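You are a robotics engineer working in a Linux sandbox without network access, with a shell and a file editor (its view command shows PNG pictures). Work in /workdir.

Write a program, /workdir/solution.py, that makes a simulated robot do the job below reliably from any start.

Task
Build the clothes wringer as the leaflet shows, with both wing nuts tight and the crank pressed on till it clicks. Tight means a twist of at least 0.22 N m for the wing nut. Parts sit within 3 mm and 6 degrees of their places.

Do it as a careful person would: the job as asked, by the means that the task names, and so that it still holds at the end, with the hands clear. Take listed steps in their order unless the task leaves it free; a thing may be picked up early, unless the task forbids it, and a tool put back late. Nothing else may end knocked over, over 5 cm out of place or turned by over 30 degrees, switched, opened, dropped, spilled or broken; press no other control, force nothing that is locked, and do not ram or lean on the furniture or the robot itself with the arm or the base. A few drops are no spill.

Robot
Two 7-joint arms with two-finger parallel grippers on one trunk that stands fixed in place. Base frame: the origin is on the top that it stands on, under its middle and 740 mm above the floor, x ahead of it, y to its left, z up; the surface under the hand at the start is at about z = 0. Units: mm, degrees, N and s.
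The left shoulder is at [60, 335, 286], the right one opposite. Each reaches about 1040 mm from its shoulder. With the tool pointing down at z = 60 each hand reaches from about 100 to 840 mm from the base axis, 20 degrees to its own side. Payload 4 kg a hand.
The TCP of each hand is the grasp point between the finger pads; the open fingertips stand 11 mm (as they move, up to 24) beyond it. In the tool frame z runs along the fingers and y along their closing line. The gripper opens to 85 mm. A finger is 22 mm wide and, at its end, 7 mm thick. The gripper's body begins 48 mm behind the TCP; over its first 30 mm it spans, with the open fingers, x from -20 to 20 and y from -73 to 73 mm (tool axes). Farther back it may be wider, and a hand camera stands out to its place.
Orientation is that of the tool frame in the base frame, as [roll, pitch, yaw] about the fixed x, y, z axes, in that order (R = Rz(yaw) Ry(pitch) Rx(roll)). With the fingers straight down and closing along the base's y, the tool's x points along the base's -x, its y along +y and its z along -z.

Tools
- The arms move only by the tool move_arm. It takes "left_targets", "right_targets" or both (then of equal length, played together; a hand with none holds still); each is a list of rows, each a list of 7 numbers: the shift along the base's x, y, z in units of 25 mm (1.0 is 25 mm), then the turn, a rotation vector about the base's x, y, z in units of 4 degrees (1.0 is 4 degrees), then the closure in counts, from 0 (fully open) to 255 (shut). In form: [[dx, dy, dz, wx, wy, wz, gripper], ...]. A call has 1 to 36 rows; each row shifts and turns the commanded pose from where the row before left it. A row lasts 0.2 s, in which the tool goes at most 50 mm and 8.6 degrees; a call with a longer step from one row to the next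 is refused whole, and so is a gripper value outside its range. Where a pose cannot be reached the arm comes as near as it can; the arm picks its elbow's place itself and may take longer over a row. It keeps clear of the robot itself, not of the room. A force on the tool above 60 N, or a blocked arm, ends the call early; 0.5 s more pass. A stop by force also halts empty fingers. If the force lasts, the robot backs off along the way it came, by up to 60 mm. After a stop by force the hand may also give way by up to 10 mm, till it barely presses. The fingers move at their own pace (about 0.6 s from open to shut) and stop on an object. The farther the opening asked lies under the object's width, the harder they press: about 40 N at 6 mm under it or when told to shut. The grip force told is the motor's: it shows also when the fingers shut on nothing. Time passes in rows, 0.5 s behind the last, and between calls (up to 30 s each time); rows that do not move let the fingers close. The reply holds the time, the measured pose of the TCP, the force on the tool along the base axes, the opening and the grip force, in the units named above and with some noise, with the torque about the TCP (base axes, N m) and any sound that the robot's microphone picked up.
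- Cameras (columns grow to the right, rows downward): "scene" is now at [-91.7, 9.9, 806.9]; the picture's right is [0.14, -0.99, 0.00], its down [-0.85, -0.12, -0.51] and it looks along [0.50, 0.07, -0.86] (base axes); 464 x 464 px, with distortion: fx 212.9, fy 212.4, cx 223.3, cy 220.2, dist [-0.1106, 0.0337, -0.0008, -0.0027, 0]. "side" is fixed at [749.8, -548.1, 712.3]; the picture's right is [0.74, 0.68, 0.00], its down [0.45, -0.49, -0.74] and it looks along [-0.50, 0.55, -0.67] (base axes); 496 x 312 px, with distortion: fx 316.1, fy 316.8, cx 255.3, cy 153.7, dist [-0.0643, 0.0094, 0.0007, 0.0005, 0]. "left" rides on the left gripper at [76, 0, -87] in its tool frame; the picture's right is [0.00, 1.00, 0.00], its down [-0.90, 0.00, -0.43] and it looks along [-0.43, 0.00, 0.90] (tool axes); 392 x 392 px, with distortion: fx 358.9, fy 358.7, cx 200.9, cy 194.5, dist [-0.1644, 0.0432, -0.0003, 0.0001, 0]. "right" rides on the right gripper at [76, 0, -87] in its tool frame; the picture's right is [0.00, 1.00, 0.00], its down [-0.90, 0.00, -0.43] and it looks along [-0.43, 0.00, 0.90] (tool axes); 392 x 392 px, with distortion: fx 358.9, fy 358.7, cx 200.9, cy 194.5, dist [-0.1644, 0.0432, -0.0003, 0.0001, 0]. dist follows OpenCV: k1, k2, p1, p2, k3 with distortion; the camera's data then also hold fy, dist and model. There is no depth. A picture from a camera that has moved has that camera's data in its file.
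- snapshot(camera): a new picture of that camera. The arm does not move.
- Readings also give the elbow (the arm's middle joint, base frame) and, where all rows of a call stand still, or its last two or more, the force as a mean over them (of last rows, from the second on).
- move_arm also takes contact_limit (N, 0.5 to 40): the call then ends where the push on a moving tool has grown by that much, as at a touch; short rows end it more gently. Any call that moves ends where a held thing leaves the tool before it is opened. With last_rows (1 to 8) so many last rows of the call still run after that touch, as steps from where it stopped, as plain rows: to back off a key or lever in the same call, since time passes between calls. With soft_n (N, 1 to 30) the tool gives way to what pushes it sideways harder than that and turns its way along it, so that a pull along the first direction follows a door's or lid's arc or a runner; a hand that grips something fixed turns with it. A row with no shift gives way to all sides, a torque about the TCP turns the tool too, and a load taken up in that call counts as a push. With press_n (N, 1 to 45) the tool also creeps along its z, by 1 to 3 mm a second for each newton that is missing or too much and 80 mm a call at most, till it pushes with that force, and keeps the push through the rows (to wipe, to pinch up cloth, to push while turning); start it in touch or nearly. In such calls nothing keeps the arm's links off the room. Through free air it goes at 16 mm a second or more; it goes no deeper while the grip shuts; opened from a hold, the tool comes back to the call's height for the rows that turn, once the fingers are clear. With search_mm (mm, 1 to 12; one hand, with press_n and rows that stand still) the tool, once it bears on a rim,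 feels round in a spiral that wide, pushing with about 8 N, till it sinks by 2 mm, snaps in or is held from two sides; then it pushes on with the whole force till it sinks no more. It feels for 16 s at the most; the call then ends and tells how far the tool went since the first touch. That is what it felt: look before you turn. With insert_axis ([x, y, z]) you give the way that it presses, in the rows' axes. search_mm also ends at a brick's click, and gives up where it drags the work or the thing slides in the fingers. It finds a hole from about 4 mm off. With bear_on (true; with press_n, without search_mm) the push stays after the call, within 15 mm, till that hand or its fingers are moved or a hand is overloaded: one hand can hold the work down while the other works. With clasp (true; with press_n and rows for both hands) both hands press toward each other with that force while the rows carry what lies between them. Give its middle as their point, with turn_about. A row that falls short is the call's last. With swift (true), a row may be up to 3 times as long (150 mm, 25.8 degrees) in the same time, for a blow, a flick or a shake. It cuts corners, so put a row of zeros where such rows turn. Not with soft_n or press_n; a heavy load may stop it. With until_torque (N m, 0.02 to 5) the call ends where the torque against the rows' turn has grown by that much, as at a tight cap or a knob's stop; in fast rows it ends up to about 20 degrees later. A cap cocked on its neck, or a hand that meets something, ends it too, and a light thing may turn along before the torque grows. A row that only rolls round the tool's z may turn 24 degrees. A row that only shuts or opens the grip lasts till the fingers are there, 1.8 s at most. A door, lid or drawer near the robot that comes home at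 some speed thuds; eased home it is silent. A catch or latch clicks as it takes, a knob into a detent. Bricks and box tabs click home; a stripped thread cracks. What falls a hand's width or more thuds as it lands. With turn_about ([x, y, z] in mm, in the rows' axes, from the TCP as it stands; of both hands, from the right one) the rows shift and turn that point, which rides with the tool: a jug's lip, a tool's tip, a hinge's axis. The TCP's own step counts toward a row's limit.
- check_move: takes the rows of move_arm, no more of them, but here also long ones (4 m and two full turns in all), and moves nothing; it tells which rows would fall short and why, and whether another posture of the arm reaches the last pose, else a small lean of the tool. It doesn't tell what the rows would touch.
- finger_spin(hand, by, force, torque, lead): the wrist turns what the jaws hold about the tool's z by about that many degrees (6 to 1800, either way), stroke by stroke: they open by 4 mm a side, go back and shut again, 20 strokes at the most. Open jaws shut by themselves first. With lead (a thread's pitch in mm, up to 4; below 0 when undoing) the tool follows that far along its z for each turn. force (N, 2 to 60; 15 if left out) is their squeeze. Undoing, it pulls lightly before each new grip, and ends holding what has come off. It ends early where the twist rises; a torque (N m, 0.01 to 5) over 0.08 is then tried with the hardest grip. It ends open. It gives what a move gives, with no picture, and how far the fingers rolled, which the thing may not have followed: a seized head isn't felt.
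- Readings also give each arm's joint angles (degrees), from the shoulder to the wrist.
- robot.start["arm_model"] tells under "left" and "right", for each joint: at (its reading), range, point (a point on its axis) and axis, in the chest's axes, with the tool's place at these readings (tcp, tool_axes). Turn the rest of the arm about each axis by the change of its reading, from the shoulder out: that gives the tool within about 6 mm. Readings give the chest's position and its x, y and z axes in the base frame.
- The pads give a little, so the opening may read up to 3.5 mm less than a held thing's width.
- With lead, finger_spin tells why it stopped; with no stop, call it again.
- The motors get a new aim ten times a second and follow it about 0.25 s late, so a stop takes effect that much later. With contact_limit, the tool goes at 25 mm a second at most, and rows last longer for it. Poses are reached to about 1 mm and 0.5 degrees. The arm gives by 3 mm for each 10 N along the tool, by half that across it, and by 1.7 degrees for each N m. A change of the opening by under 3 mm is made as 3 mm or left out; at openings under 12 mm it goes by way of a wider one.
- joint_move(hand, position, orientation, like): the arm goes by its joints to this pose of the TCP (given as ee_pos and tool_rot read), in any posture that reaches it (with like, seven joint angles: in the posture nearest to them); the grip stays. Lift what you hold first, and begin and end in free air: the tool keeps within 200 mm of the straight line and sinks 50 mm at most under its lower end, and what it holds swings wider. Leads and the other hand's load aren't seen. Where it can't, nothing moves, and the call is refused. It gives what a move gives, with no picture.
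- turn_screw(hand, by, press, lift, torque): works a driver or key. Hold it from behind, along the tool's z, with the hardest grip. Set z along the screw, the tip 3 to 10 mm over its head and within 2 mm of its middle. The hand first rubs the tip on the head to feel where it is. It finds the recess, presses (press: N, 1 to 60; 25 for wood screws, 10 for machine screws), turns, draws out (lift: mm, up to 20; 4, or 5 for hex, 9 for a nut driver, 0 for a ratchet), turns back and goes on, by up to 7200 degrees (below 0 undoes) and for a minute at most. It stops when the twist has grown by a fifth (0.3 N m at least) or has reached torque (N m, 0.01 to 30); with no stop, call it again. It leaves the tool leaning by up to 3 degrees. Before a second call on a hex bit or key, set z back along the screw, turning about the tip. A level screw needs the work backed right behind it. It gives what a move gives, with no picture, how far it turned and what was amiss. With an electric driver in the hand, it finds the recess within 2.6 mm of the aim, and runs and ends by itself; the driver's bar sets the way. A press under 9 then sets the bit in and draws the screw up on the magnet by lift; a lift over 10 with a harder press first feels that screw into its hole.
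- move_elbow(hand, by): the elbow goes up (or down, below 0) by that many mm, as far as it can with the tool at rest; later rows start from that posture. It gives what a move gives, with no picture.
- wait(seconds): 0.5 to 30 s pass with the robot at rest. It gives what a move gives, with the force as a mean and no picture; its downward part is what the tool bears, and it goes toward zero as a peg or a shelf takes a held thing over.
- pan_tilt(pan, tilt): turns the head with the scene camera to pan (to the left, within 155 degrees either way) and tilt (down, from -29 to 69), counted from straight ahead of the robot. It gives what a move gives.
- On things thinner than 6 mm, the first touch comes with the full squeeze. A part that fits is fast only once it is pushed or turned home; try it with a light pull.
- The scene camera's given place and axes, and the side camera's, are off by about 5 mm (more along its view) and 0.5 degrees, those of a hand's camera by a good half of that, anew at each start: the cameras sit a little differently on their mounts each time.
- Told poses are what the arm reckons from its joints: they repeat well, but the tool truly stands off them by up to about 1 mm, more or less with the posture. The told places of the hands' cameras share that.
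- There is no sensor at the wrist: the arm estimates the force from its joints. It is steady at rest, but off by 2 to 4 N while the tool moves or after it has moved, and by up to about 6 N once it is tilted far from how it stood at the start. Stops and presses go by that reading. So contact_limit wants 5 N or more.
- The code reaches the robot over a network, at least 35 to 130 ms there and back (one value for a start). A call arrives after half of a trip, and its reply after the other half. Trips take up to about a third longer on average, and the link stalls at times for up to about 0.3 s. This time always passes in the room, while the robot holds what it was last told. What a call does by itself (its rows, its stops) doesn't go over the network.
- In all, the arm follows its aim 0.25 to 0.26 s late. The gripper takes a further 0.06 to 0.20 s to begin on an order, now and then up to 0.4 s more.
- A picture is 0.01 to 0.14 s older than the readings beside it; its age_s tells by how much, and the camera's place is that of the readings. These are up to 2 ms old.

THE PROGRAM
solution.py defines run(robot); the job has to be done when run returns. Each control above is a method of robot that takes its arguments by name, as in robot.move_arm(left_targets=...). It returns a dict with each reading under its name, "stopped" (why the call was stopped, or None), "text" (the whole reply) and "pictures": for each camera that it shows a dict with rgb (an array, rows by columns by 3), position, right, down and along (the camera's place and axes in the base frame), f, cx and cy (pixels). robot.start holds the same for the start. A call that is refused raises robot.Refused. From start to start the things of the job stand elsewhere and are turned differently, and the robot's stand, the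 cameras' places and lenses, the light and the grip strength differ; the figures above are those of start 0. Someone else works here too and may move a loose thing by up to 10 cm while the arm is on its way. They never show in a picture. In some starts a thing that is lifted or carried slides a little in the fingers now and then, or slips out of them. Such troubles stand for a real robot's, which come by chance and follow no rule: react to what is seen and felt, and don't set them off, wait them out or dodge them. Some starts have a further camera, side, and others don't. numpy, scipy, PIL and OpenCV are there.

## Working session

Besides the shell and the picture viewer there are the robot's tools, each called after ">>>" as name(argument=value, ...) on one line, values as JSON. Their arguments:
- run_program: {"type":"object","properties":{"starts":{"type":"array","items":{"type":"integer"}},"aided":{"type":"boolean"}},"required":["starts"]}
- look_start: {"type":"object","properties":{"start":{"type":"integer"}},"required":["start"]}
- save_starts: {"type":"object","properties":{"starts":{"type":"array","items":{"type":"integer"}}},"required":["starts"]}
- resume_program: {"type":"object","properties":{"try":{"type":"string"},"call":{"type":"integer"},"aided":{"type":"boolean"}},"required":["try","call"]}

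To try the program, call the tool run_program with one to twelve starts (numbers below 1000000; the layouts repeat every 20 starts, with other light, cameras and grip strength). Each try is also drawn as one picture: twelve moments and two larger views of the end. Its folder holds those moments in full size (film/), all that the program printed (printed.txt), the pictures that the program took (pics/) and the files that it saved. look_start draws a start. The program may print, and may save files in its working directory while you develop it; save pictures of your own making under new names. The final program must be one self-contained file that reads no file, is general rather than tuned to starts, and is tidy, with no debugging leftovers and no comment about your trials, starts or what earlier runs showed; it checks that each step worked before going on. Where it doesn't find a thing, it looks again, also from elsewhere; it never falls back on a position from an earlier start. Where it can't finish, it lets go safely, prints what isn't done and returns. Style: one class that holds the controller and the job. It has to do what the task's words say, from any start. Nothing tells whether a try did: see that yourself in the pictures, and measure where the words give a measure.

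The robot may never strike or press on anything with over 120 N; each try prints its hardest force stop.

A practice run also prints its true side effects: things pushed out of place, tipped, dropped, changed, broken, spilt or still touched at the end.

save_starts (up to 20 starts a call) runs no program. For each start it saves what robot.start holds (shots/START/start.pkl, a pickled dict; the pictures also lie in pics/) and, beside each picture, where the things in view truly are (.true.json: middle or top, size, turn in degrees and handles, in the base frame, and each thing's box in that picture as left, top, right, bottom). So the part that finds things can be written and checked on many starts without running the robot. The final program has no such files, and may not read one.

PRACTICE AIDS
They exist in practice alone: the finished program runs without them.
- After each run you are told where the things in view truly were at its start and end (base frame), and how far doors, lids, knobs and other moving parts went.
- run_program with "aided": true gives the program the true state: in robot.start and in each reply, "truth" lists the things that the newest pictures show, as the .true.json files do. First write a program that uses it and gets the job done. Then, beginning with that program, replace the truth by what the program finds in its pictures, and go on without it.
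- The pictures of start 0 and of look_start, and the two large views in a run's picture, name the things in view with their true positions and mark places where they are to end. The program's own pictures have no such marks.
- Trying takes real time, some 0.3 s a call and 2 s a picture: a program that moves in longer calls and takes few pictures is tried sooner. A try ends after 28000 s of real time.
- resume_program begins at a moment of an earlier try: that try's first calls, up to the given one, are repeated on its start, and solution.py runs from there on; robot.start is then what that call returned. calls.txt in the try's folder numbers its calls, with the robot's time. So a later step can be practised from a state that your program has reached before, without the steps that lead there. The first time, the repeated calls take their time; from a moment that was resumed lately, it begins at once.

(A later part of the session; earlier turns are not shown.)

```bash
cd /workdir && cat src/3_vis.py
```

```text
# ---------------------------------------------------------------- pictures and fitting shapes to them

MERIT = np.array([1.0, 0.6])  # the weights of edges and of colour


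def camera_of(picture):
    camera = np.eye(4)
    camera[:3] = np.c_[picture["right"], picture["down"], picture["along"], picture["position"]]
    return camera


def make_view(picture, tool, mount, opening, table):
    """A hand camera's picture, with the poses of the tool and the camera; table is the table's tint."""
    rgb = picture["rgb"].astype(np.float32)
    tone = cv2.GaussianBlur(rgb / 255, (0, 0), 0.7)
    view = SimpleNamespace(
        rgb=rgb, tool=tool, camera=tool @ mount, blockers=[(finger_shape(round(opening)), tool)],
        tint=tint(255 * tone) - table, likenesses={}, fingers=np.zeros(rgb.shape[:2], np.float32),
        slopes=[cv2.Scharr(tone, cv2.CV_32F, *order, scale=1 / 32) for order in ((1, 0), (0, 1))],
        level=cv2.GaussianBlur(norm(tone), (0, 0), 3) + 0.25 * np.median(norm(tone)),
        focal=np.array([picture["f"], picture.get("fy", picture["f"])]),
        centre=np.array([picture["cx"], picture["cy"]]), dist=np.array(picture.get("dist", np.zeros(5)), float))
    for solid in finger_solids(opening):
        pixels = project(view, apply(tool, solid[:, None] * 0.5 + solid * 0.5).reshape(-1, 3))
        cv2.fillConvexPoly(view.fingers, cv2.convexHull(pixels.astype(np.int32)), 1.0)
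    return view


def project(view, points, camera=None):
    """Pixels of base-frame points; points outside the field of view land far outside the picture."""
    local = apply(inv(view.camera if camera is None else camera), points)
    flat = local[..., :2] / np.maximum(local[..., 2:], 1.0)
    x, y = flat[..., 0], flat[..., 1]
    k1, k2, p1, p2, k3 = view.dist
    r2 = np.minimum(x * x + y * y, 1.2)
    bent = flat * (1 + r2 * (k1 + r2 * (k2 + r2 * k3)))[..., None]
    bent += np.stack([2 * p1 * x * y + p2 * (r2 + 2 * x * x), p1 * (r2 + 2 * y * y) + 2 * p2 * x * y], -1)
    return np.clip(bent * view.focal + view.centre, -3000, 3000)


def at_height(view, pixels, z):
    """Where the rays of these pixels meet the level z."""
    matrix = np.array([[view.focal[0], 0, view.centre[0]], [0, view.focal[1], view.centre[1]], [0, 0, 1]])
    flat = cv2.undistortPoints(np.array(pixels, float).reshape(-1, 1, 2), matrix, view.dist)[:, 0]
    rays = np.c_[flat, np.ones(len(flat))] @ view.camera[:3, :3].T
    return view.camera[:3, 3] + rays * (z - view.camera[2, 3]) / np.minimum(rays[:, 2:], -0.05)


def in_picture(view, pixels, margin=3):
    return np.all((pixels > margin) & (pixels < np.array(view.rgb.shape[1::-1]) - 1 - margin), axis=-1)


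def sample(image, pixels):
    pixels = pixels.astype(np.float32)
    return cv2.remap(image, pixels[..., 0], pixels[..., 1], cv2.INTER_LINEAR, borderMode=cv2.BORDER_REPLICATE)


def hidden(shape, pose, points, eye):
    """Which of the base-frame points the shape hides from the eye."""
    back = inv(pose)
    points, eye = apply(back, points), apply(back, eye)
    result = np.zeros(len(points), bool)
    for planes in shape.planes:
        near = points @ planes[:, :3].T + planes[:, 3] + 0.15
        rise = planes[:, :3] @ eye + planes[:, 3] + 0.15 - near
        cross = -near / np.where(np.abs(rise) < 1e-9, 1e-9, rise)
        result |= np.where(rise < 0, cross, 0).max(1).clip(0) < np.where(rise >= 0, cross, 1).min(1).clip(None, 1)
    return result


def in_sight(view, points, others):
    """Which of the points are in the picture and hidden neither by the fingers nor by the other things."""
    seen = in_picture(view, project(view, points))
    for shape, pose in [*view.blockers, *others]:
        seen[seen] = ~hidden(shape, pose, points[seen], view.camera[:3, 3])
    return seen


def seen_edges(view, shape, pose, others=()):
    """Edge points of the shape that the view shows: own-frame points, their pixels and normals in the picture."""
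    sight = apply(inv(pose), view.camera[:3, 3]) - shape.point
    front_a, front_b = (sight * shape.face_a).sum(1) > 0, (sight * shape.face_b).sum(1) > 0
    index = np.flatnonzero((front_a != front_b) | (front_a & shape.sharp))
    index = index[in_sight(view, apply(pose, shape.point[index]), [(shape, pose), *others])]
    points = shape.point[index]
    pixels = project(view, apply(pose, points))
    along = project(view, apply(pose, points + shape.tangent[index])) - pixels
    keep = norm(along) > 0.25 * view.focal[0] / norm(sight[index])
    return points[keep], pixels[keep], (along[:, ::-1] * [1, -1] / norm(along)[:, None].clip(1e-6))[keep]


def edge_strength(view, pixels, normals):
    """Colour change across the given normals, less the change along the edge."""
    right, down = (sample(slope, pixels) for slope in view.slopes)
    nx, ny = normals[..., :1], normals[..., 1:]
    return (norm(right * nx + down * ny) - 0.7 * norm(down * nx - right * ny)).clip(0)


def nearest_edges(view, pixels, normals, reach):
    """Distance along each normal to the picture's best edge within reach, and a weight for it."""
    steps = np.arange(-reach - 1, reach + 1.01, 0.5)
    strength = edge_strength(view, pixels[:, None] + steps[:, None] * normals[:, None], normals[:, None])
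    strength /= sample(view.level, pixels[:, None])
    before, middle, after = strength[:, :-2], strength[:, 1:-1], strength[:, 2:]
    merit = np.where((middle >= before) & (middle > after), middle / (middle + 0.02), 0)
    best = (merit * np.exp(-0.5 * (steps[1:-1] / (0.8 * reach)) ** 2)).argmax(1)
    before, middle, after, merit = (a[np.arange(len(best)), best] for a in (before, middle, after, merit))
    fraction = 0.5 * (before - after) / np.minimum(before - 2 * middle + after, -1e-6)
    return steps[1:-1][best] + 0.5 * fraction.clip(-1, 1), merit ** 2


def fit(scene, slack, start=None, reaches=(8, 6, 4, 3, 2, 2)):
    """Finds the numbers for which scene(numbers), a list of (view, camera pose, shape, pose, other things),
    lies on the pictures' edges. slack is how far each number may be from zero."""
    slack = np.array(slack, float)
    numbers = np.zeros(len(slack)) if start is None else np.array(start, float)
    for reach in reaches:
        marks = []
        for view, camera, shape, pose, others in scene(numbers):
            view.camera = camera
            points, pixels, normals = seen_edges(view, shape, pose, others)
            offset, weight = nearest_edges(view, pixels, normals, reach) if len(points) else (np.zeros(0),) * 2
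            marks.append((points, pixels + offset[:, None] * normals, normals, weight))

        def misses(values):
            return np.concatenate([((project(view, apply(pose, points), camera) - found) * normals).sum(1)
                                   for (view, camera, _, pose, _), (points, found, normals, _)
                                   in zip(scene(values), marks)])

        weight = np.concatenate([mark[3] for mark in marks])
        miss = misses(numbers)
        slope = np.stack([(misses(numbers + 0.01 * unit) - miss) / 0.01 for unit in np.eye(len(slack))], 1)
        step = np.zeros(len(slack))
        for _ in range(5):
            trust = 0.25 * weight / (1 + ((miss + slope @ step) / (0.3 * reach)) ** 2)
            step = -np.linalg.solve(slope.T @ (slope * trust[:, None]) + np.diag(slack ** -2.0),
                                    slope.T @ (miss * trust) + numbers / slack ** 2)
        numbers = numbers + step
    return numbers


def edge_hits(view, shape, pose, others):
    """For each of the shape's visible edge points, whether it lies on an edge of the picture."""
    _, pixels, normals = seen_edges(view, shape, pose, others)
    offset, weight = nearest_edges(view, pixels, normals, 2) if len(pixels) else (np.zeros(0),) * 2
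    return (np.abs(offset) < 1.2) & (weight > 0.15)


def agreement(view, shape, pose, others=()):
    """Share of the shape's visible edges that the picture shows."""
    hits = edge_hits(view, shape, pose, others)
    return hits.sum() / max(len(hits), 16)


def tint(rgb):
    """Logarithms of red over green, of blue over green and of green."""
    red, green, blue = np.moveaxis(np.log(rgb + 4), -1, 0)
    return np.stack([red - green, blue - green, green], -1)


def likeness(view, colours):
    """For each pixel, how surely it has one of these tints, which are counted from the table's."""
    def near(anchors):
        return np.max([np.exp(-0.5 * (((view.tint - a) / (0.06, 0.08, 0.35)) ** 2).sum(-1)) for a in anchors], axis=0)

    if id(colours) not in view.likenesses:
        wanted = near(colours)
        view.likenesses[id(colours)] = (wanted / (wanted + near(WOOD) + 0.03) * (view.fingers < 0.5)).astype(np.float32)
    return view.likenesses[id(colours)]


def evidence(views, part, pose, others):
    """The shares of the part's visible edges and of its colour that the pictures show at this pose."""
    core = apply(pose, part.core)
    hits = np.concatenate([edge_hits(view, part, pose, others) for view in views])
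    tints = np.concatenate([sample(likeness(view, part.colours), project(view, core[None]))[0, in_sight(view, core, others)]
                            for view in views])
    return np.array([hits.sum() / max(len(hits), 30), tints.sum() / max(len(tints), 20)])


def outline_match(view, like, rest, points):
    """How well the likeness fills the outline and stays out of its surroundings; points are rows of rest.points."""
    pixels = project(view, points)
    seen = in_picture(view, pixels) & (sample(view.fingers, pixels) < 0.5)
    value = sample(like, pixels) * seen
    on, off = rest.on, ~rest.on
    return (value[:, on].sum(1) / np.maximum(seen[:, on].sum(1), 0.8 * on.sum())
            - 0.7 * value[:, off].sum(1) / np.maximum(seen[:, off].sum(1), 1))


def refine(views, shape, pose, slack, others=(), reaches=(8, 6, 4, 3, 2, 2)):
    """The pose near the given one that fits the pictures best."""
    return about(pose, fit(lambda n: [(v, v.camera, shape, about(pose, n), others) for v in views], slack, reaches=reaches))


def best_pose(views, part, starts, slack, others):
    """The pose near any of the starts that the pictures bear out best. Given several pictures, the best poses are
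    also shaken out of any false fit."""
    def polished(start):
        pose = start @ nudge(fit(lambda n: [(v, v.camera, part, start @ nudge(n), others) for v in views], slack))
        return evidence(views, part, pose, others) @ MERIT, pose

    rng, ranking = np.random.default_rng(0), [polished(start) for start in starts]
    for _ in range(3 if len(views) > 1 else 0):
        ranking = sorted(ranking, key=lambda entry: -entry[0])[:4]
        ranking += [polished(pose @ nudge(rng.normal(0, slack))) for _, pose in ranking for _ in range(4)]
    return max(ranking, key=lambda entry: entry[0])[1]


def make_thing(name, pose, odd=False):
    """A loose part; odd means that it leans on something or can roll."""
    part = PARTS[name]
    return SimpleNamespace(name=name, part=part, pose=pose, odd=odd, middle=apply(pose, part.core.mean(0)),
                           rest=max(part.rests, key=lambda rest: rest.pose[2, :3] @ pose[2, :3]))


def tilt_slack(thing):
    return 120 / thing.part.radius if thing.odd or thing.part is CRANK else 0.2


def settled(thing):
    """The thing's pose without any tilt that the way it rests does not allow."""
    if thing.odd:
        return thing.pose
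    yaw = heading((thing.pose @ inv(thing.rest.pose))[:3, 0])
    return shift(*thing.pose[:3, 3]) @ turn(Z, yaw) @ shift(*-thing.rest.pose[:3, 3]) @ thing.rest.pose


def relocate(views, thing, others, moves=((0, 0, 0),), sink=1.0):
    """Renews a loose thing's pose, trying it at each of the moves; gives how well the last picture agrees.
    A small thing's height shows poorly, so it is drawn toward the nearest floor."""
    tilt = tilt_slack(thing)
    poses = [refine(views, thing.part, shift(*move) @ settled(thing), [3, 3, sink, tilt, tilt, 4], others) for move in moves]
    thing.pose = max(poses, key=lambda pose: sum(agreement(view, thing.part, pose, others) for view in views))
    if len(views) > 1 and thing.part.radius < 30:
        errors = LEVELS - apply(thing.pose, thing.part.corners)[:, 2].min()
        weights, sight = np.exp(-errors ** 2 / 2), (views[-1].camera - thing.pose)[:3, 3]
        thing.pose = shift(*sight / sight[2] * 0.8 * (errors @ weights) / (weights.sum() + 0.02)) @ thing.pose
    return agreement(views[-1], thing.part, thing.pose, others)


def guesses(view, like, rest, pixel, floor):
    """The poses near a pixel at which the outline matches best: for each fitting turn one, or a row of three."""
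    centre = at_height(view, [pixel], floor + rest.middle[2])[0]
    steps = np.linspace(-1, 1, 5 if rest.radius < 60 else 9) * (2 + 0.15 * rest.radius)
    shifts = np.array([centre + (a, b, 0) for a in steps for b in steps])
    yaws = np.linspace(0, 360, int(24 + 0.4 * rest.radius) // 2 * 2, endpoint=False)
    turned = [turn(Z, yaw) @ shift(*-rest.middle) for yaw in yaws]
    points = np.array([apply(t, rest.points) for t in turned])[:, None] + shifts[:, None]
    match = outline_match(view, like, rest, points.reshape(-1, OUTLINE_POINTS, 3)).reshape(len(yaws), -1)
    best = match.max(1)
    peaks = np.flatnonzero((best >= np.roll(best, 1)) & (best > np.roll(best, -1)))
    return [(best[i], shift(*shifts[match[i].argmax()]) @ turned[i] @ rest.pose @ shift(along), rest)
            for i in peaks[np.argsort(-best[peaks])][:5] for along in ((0,) if rest.radius < 60 else (0, -8, 8))]


def search(view, name, others, floor, near=None):
    """Sightings of a part that lies loose at about this height, anywhere or near a point; the others are known."""
    part = PARTS[name]
    like = likeness(view, part.colours)
    size = 0.55 * part.radius * view.focal[0] / max(view.camera[2, 3] - floor, 100)
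    mass = cv2.GaussianBlur(cv2.resize(like, None, fx=0.5, fy=0.5, interpolation=cv2.INTER_AREA), (0, 0), size / 2)
    rows, columns = np.nonzero((mass == cv2.dilate(mass, np.ones((9, 9)))) & (mass > 0.05))
    pixels = 2 * np.c_[columns, rows][np.argsort(-mass[rows, columns])] + 0.5
    if len(pixels):
        points = at_height(view, pixels, floor + 17)
        close = near is None or norm((points - near)[:, :2]) < 35 + 0.4 * part.radius
        pixels = pixels[in_sight(view, points, others) & close]
    sightings = []
    for pixel in pixels[:10]:
        options = [guess for rest in part.rests for guess in guesses(view, like, rest, pixel, floor)]
        for match, pose, rest in options:
            if match > max(0.2, *(0.6 * option[0] for option in options)):
                thing = make_thing(name, refine([view], part, pose, [4, 4, 1, 0.3, 0.3, 8], reaches=(6, 4, 3, 2, 2)))
                points = apply(thing.pose @ inv(rest.pose), rest.points)
                match = agreement(view, part, thing.pose, others) + 0.6 * outline_match(view, like, rest, points[None])[0]
                shown = in_sight(view, points[rest.on], others).mean()
                thing.score = match * min(shown + 0.15, 1) + 0.1 * (len(part.rests) > 1 and rest is part.rests[0])
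                sightings.append(thing)
    return sorted(sightings, key=lambda sighting: -sighting.score)


def triangulated(views, eye, thing):
    """A sighting moved along the line from the eye, and a long one pitched, till its outline fits all the views."""
    sight = (eye - thing.middle) / norm(eye - thing.middle)
    pitches = (0, 6, -6, 14, -14, 24, -24, 36, -36) if thing.part.radius > 60 else (0,)
    poses = [shift(*thing.middle + distance * sight) @ turn(level(thing.pose)[:3, 1], pitch) @ shift(*-thing.middle) @ thing.pose
             for pitch in pitches for distance in range(-24, 25, 3)]
    points = np.array([apply(pose @ inv(thing.rest.pose), thing.rest.points) for pose in poses])
    return poses[np.argmax(sum(outline_match(view, likeness(view, thing.part.colours), thing.rest, points) for view in views))]


def righted(name, pose):
    """Of the poses at which the part looks the same, the most upright."""
    twins = range(0, 360, 1) if "roller" in name else (0, 180) if "block" in name else (0,)
    return max((pose @ turn(X, roll) for roll in twins), key=lambda twin: twin[2, 2])


def locate(views, name, others, floors, near):
    """The loose part near a point, however it lies, from pictures taken from several sides; None if it is not there."""
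    part, starts = PARTS[name], []
    for view, floor in product(views, floors):
        for thing in search(view, name, others, floor, near)[:8]:
            starts += [thing.pose, triangulated(views, view.camera[:3, 3], thing)]
    starts = sorted(starts, key=lambda pose: -evidence(views, part, pose, others) @ MERIT)[:30]
    if not starts:
        return None
    tilt = 3 + 200 / part.radius
    pose = best_pose(views, part, starts, [2 + part.radius / 40, 2, 2, tilt, tilt / 1.5, tilt / 1.5], others)
    thing = make_thing(name, righted(name, pose))
    thing.shown = evidence(views, part, pose, others)  #DEV
    lean = norm(six_of(inv(settled(thing)) @ thing.pose)[3:])
    thing.odd = lean > 0.5 + 80 / part.radius or part is NUT and thing.rest is not part.rests[0]
    return thing if evidence(views, part, pose, others) @ MERIT > 0.8 else None


def find_leaflet(views):
    """The leaflet's stand as a list of one obstacle: a wide pale face whose foot is turned to the robot."""
    grid = np.stack(np.meshgrid(np.arange(100, 700, 4.0), np.arange(-700, 700, 4.0), 0, indexing="ij"), -1)[:, :, 0]
    pale = np.full(grid.shape[:2], np.nan, np.float32)
    for view in views:
        pixels = project(view, grid)
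        seen = in_picture(view, pixels) & (sample(view.fingers, pixels) < 0.5)
        pale[seen] = np.fmax(pale, sample(likeness(view, PAPER), pixels))[seen]
    band = cv2.blur(np.nan_to_num(pale, nan=0.4), (105, 5))
    rise = band[5:] - 0.7 * band[:-5]
    row, column = np.unravel_index(rise.argmax(), rise.shape)
    return [(LEAFLET, shift(*grid[row + 2, column]))] if rise.max() > 0.5 else []


def in_hand(view, part, held, others=()):
    """The part's pose in the tool's frame, near the given one: it can sink and tip between the pads, and the
    crank's hub can also roll there."""
    if part is CRANK:
        poses = [refine([view], part, view.tool @ held @ turn(X, roll), [1.5, 1.5, 1.5, 6, 6, 6], others)
                 for roll in (0, 11, -11, 22, -22)]
        return inv(view.tool) @ max(poses, key=lambda pose: agreement(view, part, pose, others))
    axes = shift(z=15) @ turn(Y, np.degrees(np.arctan2(-view.tool[2, 0], -view.tool[2, 2])))

    def moved(six):
        return axes @ nudge(six) @ inv(axes) @ held
    return moved(fit(lambda six: [(view, view.camera, part, view.tool @ moved(six), others)], [0.8, 0.3, 3, 0.3, 2, 0.4],
                     reaches=(12, 10, 8, 6, 4, 3, 2, 2)))
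```

```bash
cd /workdir && sed -n 1,380p src/4_ctl.py
```

```text
# ---------------------------------------------------------------- the controller and the job

SURE, LIKELY, FINE = 1.0, 0.55, (5, 4, 3, 2, 2)
SURVEY = [("left", 400), ("left", 200), ("right", -400), ("right", -200), ("right", 0)]
SURVEY_SHIFTS = [(330, 0), (250, 60), (430, -60), (330, 120), (500, 0)]


def require(condition, trouble):
    if not condition:
        raise RuntimeError(trouble)


def cheapest(options, cost, surcharge, limit=np.inf):
    """The least total under the limit and its option; the surcharge is worked out only where it can matter."""
    best = limit, None
    for price, option in sorted(((cost(option), option) for option in options), key=lambda entry: entry[0]):
        if price < best[0]:
            best = min(best, (price + surcharge(option), option), key=lambda entry: entry[0])
    return best


class Wringer:
    """One hand works at a time, by its own camera, while the other waits at the side."""

    def __init__(self, robot):
        self.robot = robot
        self.state = robot.start
        self.hand = "right"
        self.aim = self.tool()
        self.closure = 0
        self.told = {hand: inv(self.tool(hand)) @ camera_of(robot.start["pictures"][hand]) for hand in SIDE}
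        self.mount = dict(self.told)
        self.table, self.latest, self.frames, self.berths = {}, {}, {}, {}
        self.fixtures = list(ROBOT)
        self.todo = list(STEPS)
        self.built, self.loose, self.shunned, self.blanks, self.laid = [], [], [], [], []
        self.load = None
        self.clicked = False
        self.attempt = 0

    # ------------------------------------------------------------ moving

    def reading(self, name):
        return self.state[f"{self.hand}_{name}"]

    def tool(self, hand=None):
        hand = hand or self.hand
        pose = shift(*self.state[hand + "_ee_pos"])
        pose[:3, :3] = Rotation.from_euler("xyz", self.state[hand + "_tool_rot"], degrees=True).as_matrix()
        return pose

    def follow(self, poses, **options):
        """Runs the tool through the poses; False where something stopped it."""
        for begin in range(0, len(poses), 36):
            way = [self.aim] + poses[begin:begin + 36]
            rows = [[*((b - a)[:3, 3] / 25), *(six_of(b @ inv(a))[3:] / 4), self.closure] for a, b in zip(way, way[1:])]
            self.state = self.robot.move_arm(**{self.hand + "_targets": np.array(rows).tolist()}, **options)
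            miss = six_of(inv(way[-1]) @ self.tool())
            tracking = not self.state["stopped"] and norm(miss) < 2
            self.aim = way[-1] @ nudge(miss * (0.3 if tracking else 1))
            self.clicked |= any(sound in self.state["text"].partition("heard")[2] for sound in ("snap", "click"))
            require(not self.load or self.gripping(), "it slipped out of the fingers")
            if self.state["stopped"]:
                return False
        return True

    def route(self, goal, step):
        """Poses on the straight way, turning the way round that the last joint allows."""
        hand, start = self.hand, self.aim
        guess = easy_yaw(hand, start) - SIDE[hand] * self.reading("joint angles")[6]
        first = guess + wrap(yaw_of(start) - guess)
        last = easy_yaw(hand, goal) + wrap(yaw_of(goal) - easy_yaw(hand, goal))
        if norm(six_of(inv(start) @ goal)[3:]) < 45 and norm((goal - start)[:2, 3]) < 100:
            last = first + wrap(last - first)
        a, b = np.r_[start[:3, 3], first, lean_of(start)], np.r_[goal[:3, 3], last, lean_of(goal)]
        count = int(np.ceil(max(norm((b - a)[:3]) / step, (abs(last - first) + norm((b - a)[4:])) / 8, 1)))
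        return [tool_at(v[:3], v[3], v[4:]) for v in np.linspace(a, b, count + 1)[1:]]

    def move(self, goal, step=25.0, **options):
        return self.follow(self.route(goal, step) + [goal], **options)

    def rise(self, z=TRAVEL, step=25.0):
        if self.aim[2, 3] < z - 3:
            self.move(shift(z=z - self.aim[2, 3]) @ self.aim, step)

    def raise_elbow(self):
        """Brings the elbow up, and undoes any half turn that the shoulder's joints have taken against each other."""
        hand = self.hand
        self.state = self.robot.move_elbow(hand=hand, by=300)
        joints = self.reading("joint angles")
        if abs(joints[0]) > 110 or abs(joints[2]) > 70:
            swing = -SIDE[hand] * heading(wrist_from_shoulder(hand, self.aim))
            roll = -SIDE[hand] * wrap(yaw_of(self.aim) - easy_yaw(hand, self.aim))
            with suppress(self.robot.Refused):
                self.state = self.robot.joint_move(hand=hand, position=self.reading("ee_pos"),
                                                   orientation=self.reading("tool_rot"), like=[swing, 10, 0, 90, 0, 80, roll])
        self.aim = self.tool()

    def aloft(self, goal):
        """A pose above the goal and above everything, with as much of the goal's lean as the arm manages there."""
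        point = [*goal[:2, 3], max(TRAVEL, goal[2, 3])]
        poses = [tool_at(point, yaw_of(goal), share * lean_of(goal)) for share in (1, 0.75, 0.5, 0.25)]
        return min(poses, key=lambda pose: max(strain(self.hand, pose), 0.9))

    def travel(self, goal):
        """Up, across above everything, and down to the goal; straight there where that is short and clear.
        A held part stays low as far as the way is clear."""
        def clear(pose):
            return self.room(pose, self.reading("opening")) > 18 and strain(self.hand, pose) < 0.9

        straight = self.route(goal, 25)
        if self.load and self.aim[2, 3] < 150:
            self.follow(list(takewhile(clear, self.route(shift(z=self.aim[2, 3] - goal[2, 3]) @ goal, 20))))
        elif not self.load and len(straight) < 10 and 90 < min(self.aim[2, 3], goal[2, 3]) < 285 and all(map(clear, straight)):
            if self.move(goal) and norm(six_of(inv(goal) @ self.aim)) < 5:
                return
        above = self.aloft(goal)
        for tolerance in (5, 5, 30):
            self.rise(above[2, 3])
            self.move(above, 25 if self.load else 35)
            self.raise_elbow()
            if norm(six_of(inv(above) @ self.aim)) < tolerance:
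                self.move(goal)
                break
        require(norm(six_of(inv(goal) @ self.aim)) < 5, "the arm did not get there")

    def grip(self, opening):
        self.closure = int(np.clip(round(255 * (1 - opening / 85)), 0, 255))
        self.follow([self.aim] * 3)

    def gripping(self):
        return self.reading("grip_force") > 8

    def park(self):
        self.travel(tool_at([300, 520 * SIDE[self.hand], 360], 90 * SIDE[self.hand]))

    def use(self, hand):
        if hand != self.hand:
            self.park()
            self.hand, self.closure = hand, 0
            self.aim = self.tool()

    # ------------------------------------------------------------ looking

    def look(self):
        picture = self.robot.snapshot(camera=self.hand)["pictures"][self.hand]
        table = self.table.setdefault(self.hand, tint(np.median(picture["rgb"], axis=(0, 1))))
        tool = camera_of(picture) @ inv(self.told[self.hand])
        self.latest[self.hand] = make_view(picture, tool, self.mount[self.hand], self.reading("opening"), table)
        return self.latest[self.hand]

    def observe(self, part, pose):
        """Three pictures of a part at about this pose: from above and aslant from two sides."""
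        middle, others = apply(pose, part.core.mean(0)), self.assembly() + self.fixtures
        points = apply(pose, part.point[::len(part.point) // 80])
        axes = (turn(Z, 25 * self.attempt) @ level(pose))[:3, :3]

        def cost(tool):
            return strain(self.hand, tool) + tool[2, 3] / 300 + norm(six_of(inv(self.aim) @ tool)[3:]) / 250

        def flaws(tool):
            view = SimpleNamespace(**{**vars(self.latest[self.hand]), "camera": tool @ self.mount[self.hand],
                                      "blockers": [(finger_shape(85), tool)]})
            return 3 * (self.room(tool, 85) < 20) + 4 * (1 - in_sight(view, points, others).mean())

        views = []
        for slants in ([0 * X], [24 * X, -24 * X], [24 * Y, -24 * Y]):
            tools = [shift(*middle) @ turn(axes @ slant) @ overhead((160 + 1.5 * part.radius + extra) * Z, yaw)
                     for slant, extra, yaw in product(slants, (0, 70, 140), range(0, 360, 30))]
            self.travel(cheapest(tools, cost, flaws)[1])
            views.append(self.look())
        return views

    def survey(self, x, y):
        """Pictures of the whole table from above, by hand."""
        views = {hand: [] for hand in SIDE}
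        for hand, side in sorted(SURVEY, key=lambda spot: spot[0] != self.hand):
            self.use(hand)
            self.travel(overhead([x, side + y * SIDE[hand], 440], 90 * SIDE[hand]))
            views[hand].append(self.look())
        return views

    def calibrate(self, frame):
        """Finds the camera's true place on the hand, and the frame's pose as this hand sees it, from three sides."""
        views = []
        for yaw in 90 * SIDE[self.hand] * np.array([1, 2, 3]):
            self.travel(tool_at([*(frame[:2, 3] - 45 * turn(Z, yaw)[:2, 0]), 300], yaw))
            views.append(self.look())
        pads = make_shape(pad_solids(85.2))
        bare = [SimpleNamespace(**{**vars(view), "blockers": []}) for view in views]

        def unpack(numbers):
            return self.told[self.hand] @ nudge(numbers[3:]), about(frame, [*numbers[:2], 0, 0, 0, numbers[2]])

        def scene(numbers):
            mount, pose = unpack(numbers)
            return ([(view, view.tool @ mount, FRAME, pose, self.assembly(pose)[1:]) for view in views]
                    + [(view, view.tool @ mount, pads, view.tool, ()) for view in bare])

        found = fit(scene, [6, 6, 3, 2, 2.5, 3.5, 0.2, 0.2, 0.2], reaches=(20, 16, 12, 8, 6, 4, 3, 2, 2))
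        log('calibrate', found, [round(agreement(v, s, p, o), 2) for v, _, s, p, o in scene(found)], six_of(unpack(found)[1]))  #DEV
        require(min(agreement(view, FRAME, pose, others) for view, _, _, pose, others in scene(found)[:3]) > 0.35,
                "the frame is not where it seemed to be")
        self.mount[self.hand], self.frames[self.hand] = unpack(found)

    def find_frame(self, views):
        """Finds the frame unless it still stands where it was, with the same end marked as the crank's."""
        old = self.frames.get("left")
        if len(self.frames) == 2 and max(agreement(v, FRAME, old, self.assembly(old)[1:]) for v in views) > 0.5:
            return
        sightings = [sighting for view in views for sighting in search(view, "frame", self.fixtures, FLOORS[0])]
        require(sightings, "the frame is not to be seen")
        frame = level(max(sightings, key=lambda sighting: sighting.score).pose)
        frame[2, 3] = 0
        if old is not None and frame[:3, 0] @ old[:3, 0] < 0:
            frame = frame @ HALF_TURN
        for hand in sorted(SIDE, key=lambda hand: hand != self.hand):
            self.use(hand)
            self.calibrate(frame)

    def look_round(self):
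        """Finds the frame and all the parts that are still to be fitted; each attempt looks from other places.
        Clear sightings count first, then what was seen before, then mere likenesses at any height."""
        views = self.survey(*SURVEY_SHIFTS[max(self.attempt - 1, 0) % len(SURVEY_SHIFTS)])
        everything = views["left"] + views["right"]
        self.fixtures = ROBOT + (find_leaflet(everything) or self.fixtures[len(ROBOT):])
        self.find_frame(everything)
        for hand in SIDE:
            for view in views[hand]:
                view.camera = view.tool @ self.mount[hand]
        wanted, earlier, self.loose = [step.name for step in self.todo], self.loose, []

        def sightings(floors, least):
            found = [thing for name, view, floor in product(set(wanted), everything, floors)
                     for thing in search(view, name, self.assembly() + self.fixtures, floor)
                     if thing.score > least and floor in self.floors_at(thing.middle)]
            return sorted(found, key=lambda thing: -thing.score + 0.3 * sum(
                name == thing.name and norm(middle - thing.middle) < 30 for name, middle in self.blanks))

        def admit(things):
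            for new in things:
                if new.name in wanted and all(norm(new.middle - old.middle) > 18 and (
                        new.name != old.name or gap(new.part, new.pose, old.part, old.pose) > -4) for old in self.loose):
                    wanted.remove(new.name)
                    self.loose.append(new)
                    self.berths.setdefault(new.name, shift(*new.pose[:2, 3], LEVELS[1]) @ turn(Z, heading(new.pose[:3, 0])))
                    log('found', new.name, new.pose[:3, 3], round(heading(new.pose[:3, 0])), new.pose[2, :3], round(getattr(new, 'score', 0), 2))  #DEV

        admit(sightings(FLOORS[:1], SURE))
        log('unsure', wanted, [(t['name'], t['centre'], t['yaw'], t['tilt']) for t in self.robot.seen.values() if t['name'].replace('wringer ', '') in wanted])  #DEV
        admit(earlier)
        admit(sightings(FLOORS, LIKELY))
        for v in everything: overlay(v, [(t.part, t.pose) for t in self.loose], f'o{self.robot.n:03d}_survey{[id(e) for e in everything].index(id(v))}')  #DEV

    def floors_at(self, point):
        """The heights at which a loose part may lie there."""
        x, y = abs(apply(inv(self.frames[self.hand]), point)[:2])
        return FLOORS if x < 150 and y < 80 else FLOORS[:2]

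    def inspect(self, thing):
        """The loose part as near pictures show it; it takes the place of what was known of it."""
        self.use("left" if thing.middle[1] > 0 else "right")
        views = self.observe(thing.part, thing.pose)
        self.forget(thing)
        others = self.assembly() + self.fixtures
        found = locate(views, thing.name, others, self.floors_at(thing.middle), thing.middle)
        log('inspect', thing.name, *((found.pose[:3, 3], round(heading(found.pose[:3, 0])), found.pose[2, :3], found.odd, found.shown, truly(self, thing.name, found.pose)) if found else ['NONE', truly(self, thing.name, thing.pose)]))  #DEV
        overlays(views, thing.name, (found or thing).pose, 'inspect', thing.middle)  #DEV
        if not found:
            self.blanks.append((thing.name, thing.middle))
            raise RuntimeError("it is not where it seemed to be")
        return self.note(found)

    def note(self, thing):
        """Enters a loose part, in place of any of its kind that was thought to lie there."""
        self.loose = [thing] + [old for old in self.loose if old.name != thing.name
                                or norm(old.middle - thing.middle) > thing.part.radius]
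        return thing

    def forget(self, thing):
        self.loose = [other for other in self.loose if other is not thing]

    def assembly(self, frame=None):
        frame = self.frames[self.hand] if frame is None else frame
        return [(FRAME, frame)] + [(part, frame @ place) for part, place in self.built]

    # ------------------------------------------------------------ choosing a hand and a hold

    def room(self, tool, opening, skip=None):
        """How far the hand and its load would be from the things around them."""
        things = self.assembly() + self.fixtures + [(t.part, t.pose) for t in self.loose if t is not skip]
        own = [(hand_shape(round(opening)), tool)] + ([(self.load.part, tool @ self.load.held)] if self.load else [])
        return min(gap(*mine, *thing) for mine, thing in product(own, things))

    def plan(self, things, holds, places, lifts, limit, steepest):
        """The easiest way to take one of the things to one of the places, which are (cost, pose in the frame)."""
        @cache
        def taking(i, h):
            tool, width = things[i].pose @ holds[h].tool, holds[h].width + 11
            return 3 * np.exp(-min(self.room(backed(tool, up), width, things[i]) + up / 20 for up in (0, 30, 70)) / 2)

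        @cache
        def putting(p, h):
            for lift in lifts:
                room = self.room(self.frames[self.hand] @ shift(z=lift) @ places[p][1] @ holds[h].tool,
                                 holds[h].width + 3, things[0])
                if room > 3:
                    break
            return 3 * np.exp(-room / 2) + (lift - lifts[0]) / 60, lift

        def surcharge(option):
            _, _, h, i, p = option
            return taking(i, h) + putting(p, h)[0] + limit * (putting(p, h)[0] > 3.5)

        options = []
        for hand, (h, hold), (i, thing) in product(SIDE, enumerate(holds), enumerate(things)):
            tool = thing.pose @ hold.tool
            cost = hold.cost + effort(hand, tool) + 0.05 * (hand != self.hand)
            if cost < limit and norm(lean_of(tool)) < steepest and taking(i, h) < 3:
                cost += 0.5 * sum(norm(six_of(inv(tool) @ failed)) < 12 for failed in self.shunned)
                options += [(cost + price + effort(hand, self.frames[hand] @ place @ hold.tool), hand, h, i, p)
                            for p, (price, place) in enumerate(places)]
        cost, option = cheapest(options, lambda option: option[0], surcharge, limit)
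        if not option:
            log('plan', things[0].name, 'None', len(options))  #DEV
            return None
        _, hand, h, i, p = option
        log('plan', things[0].name, round(cost, 2), hand, round(taking(i, h), 2), putting(p, h), places[p][0], 'lean', lean_of(things[i].pose @ holds[h].tool), lean_of(self.frames[hand] @ places[p][1] @ holds[h].tool), 'w', holds[h].width, round(yaw_of(things[i].pose @ holds[h].tool)), round(yaw_of(self.frames[hand] @ places[p][1] @ holds[h].tool)))  #DEV
        return SimpleNamespace(cost=cost, hand=hand, hold=holds[h], thing=things[i], place=places[p][1], lift=putting(p, h)[1])

    def plan_step(self, step, things, end=shift()):
        return self.plan(things, step.holds, [(0, end @ step.seat @ way) for way in step.turns], step.lifts, 3.3, 55)

    def plan_laying_out(self, thing):
        return self.plan([thing], firm_holds(thing.name), self.open_places(thing.name, thing), [8], 8, 70)

    def open_places(self, name, skip=None):
        """Where a part can be put down, as (cost, pose in the frame): a nut on the top bar, another small part
        where a large flat one lay, a large one where it lay itself. Turns that were used before cost more."""
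        part, frame = PARTS[name], self.frames[self.hand]
        if part is NUT:
            spots = [shift(z=NUT_SEAT)]
        elif part.radius < 60:
            spots = [inv(frame) @ self.berths[flat] @ shift(x) for flat in ("drip pan", "top bar") for x in (-30, 30)]
        else:
            spots = [inv(frame) @ self.berths[name]]
        places = [(cost + (part.radius > 60 and yaw % 180 > 0), spot @ turn(Z, yaw) @ lie)
                  for spot, yaw, (cost, lie) in product(spots, range(0, 360, 30), HANDLING[name][1])]
        return [(cost + 1.5 * sum(abs(np.diag(inv(old) @ place)[:3]).min() > 0.9 for old in self.laid), place)
                for cost, place in places if all(gap(part, frame @ place, t.part, t.pose) > 4 for t in self.loose if t is not skip)]

    def choose_crank_end(self):
        """Turns the frame's coordinates so that x points to the end at which the crank is easier to press on."""
        missing = {step.name for step in STEPS} - set(self.berths)
        require(not missing, "not to be seen: " + ", ".join(sorted(missing)))
        cranks = [thing for thing in self.loose if thing.part is CRANK]
        kept, turned = (self.plan_step(STEPS[-1], cranks, end) for end in (shift(), HALF_TURN))
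        if turned and (not kept or turned.cost < kept.cost):
            self.frames = {hand: frame @ HALF_TURN for hand, frame in self.frames.items()}

    # ------------------------------------------------------------ taking and putting

    def see_loose(self, thing, views, **options):
        """Renews the pose of a loose part that the fingers are about to take."""
        others = self.assembly() + [(t.part, t.pose) for t in self.loose if t is not thing]
        before = thing.pose  #DEV
        fits = relocate(views, thing, others, **options)
        log('near', thing.pose[:3, 3] - before[:3, 3], thing.pose[:3, 3], np.degrees(np.arcsin(thing.pose[2, :3].clip(-1, 1))), round(fits, 2), truly(self, thing.name, thing.pose))  #DEV
        overlay(views[-1], [(thing.part, thing.pose)], f'o{self.robot.n:03d}_near')  #DEV
        if fits < 0.33:
            self.forget(thing)
            raise RuntimeError("it is no longer where it was")

    def approach(self, thing, hold):
        """Brings the open fingers just above the part, which is looked at from two places on the way."""
        def merit(pose):
            sight = apply(inv(pose @ self.mount[self.hand]), thing.middle)
            return (min(self.room(pose, self.reading("opening"), thing), 12) - 12 * (strain(self.hand, pose) > 1)
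```

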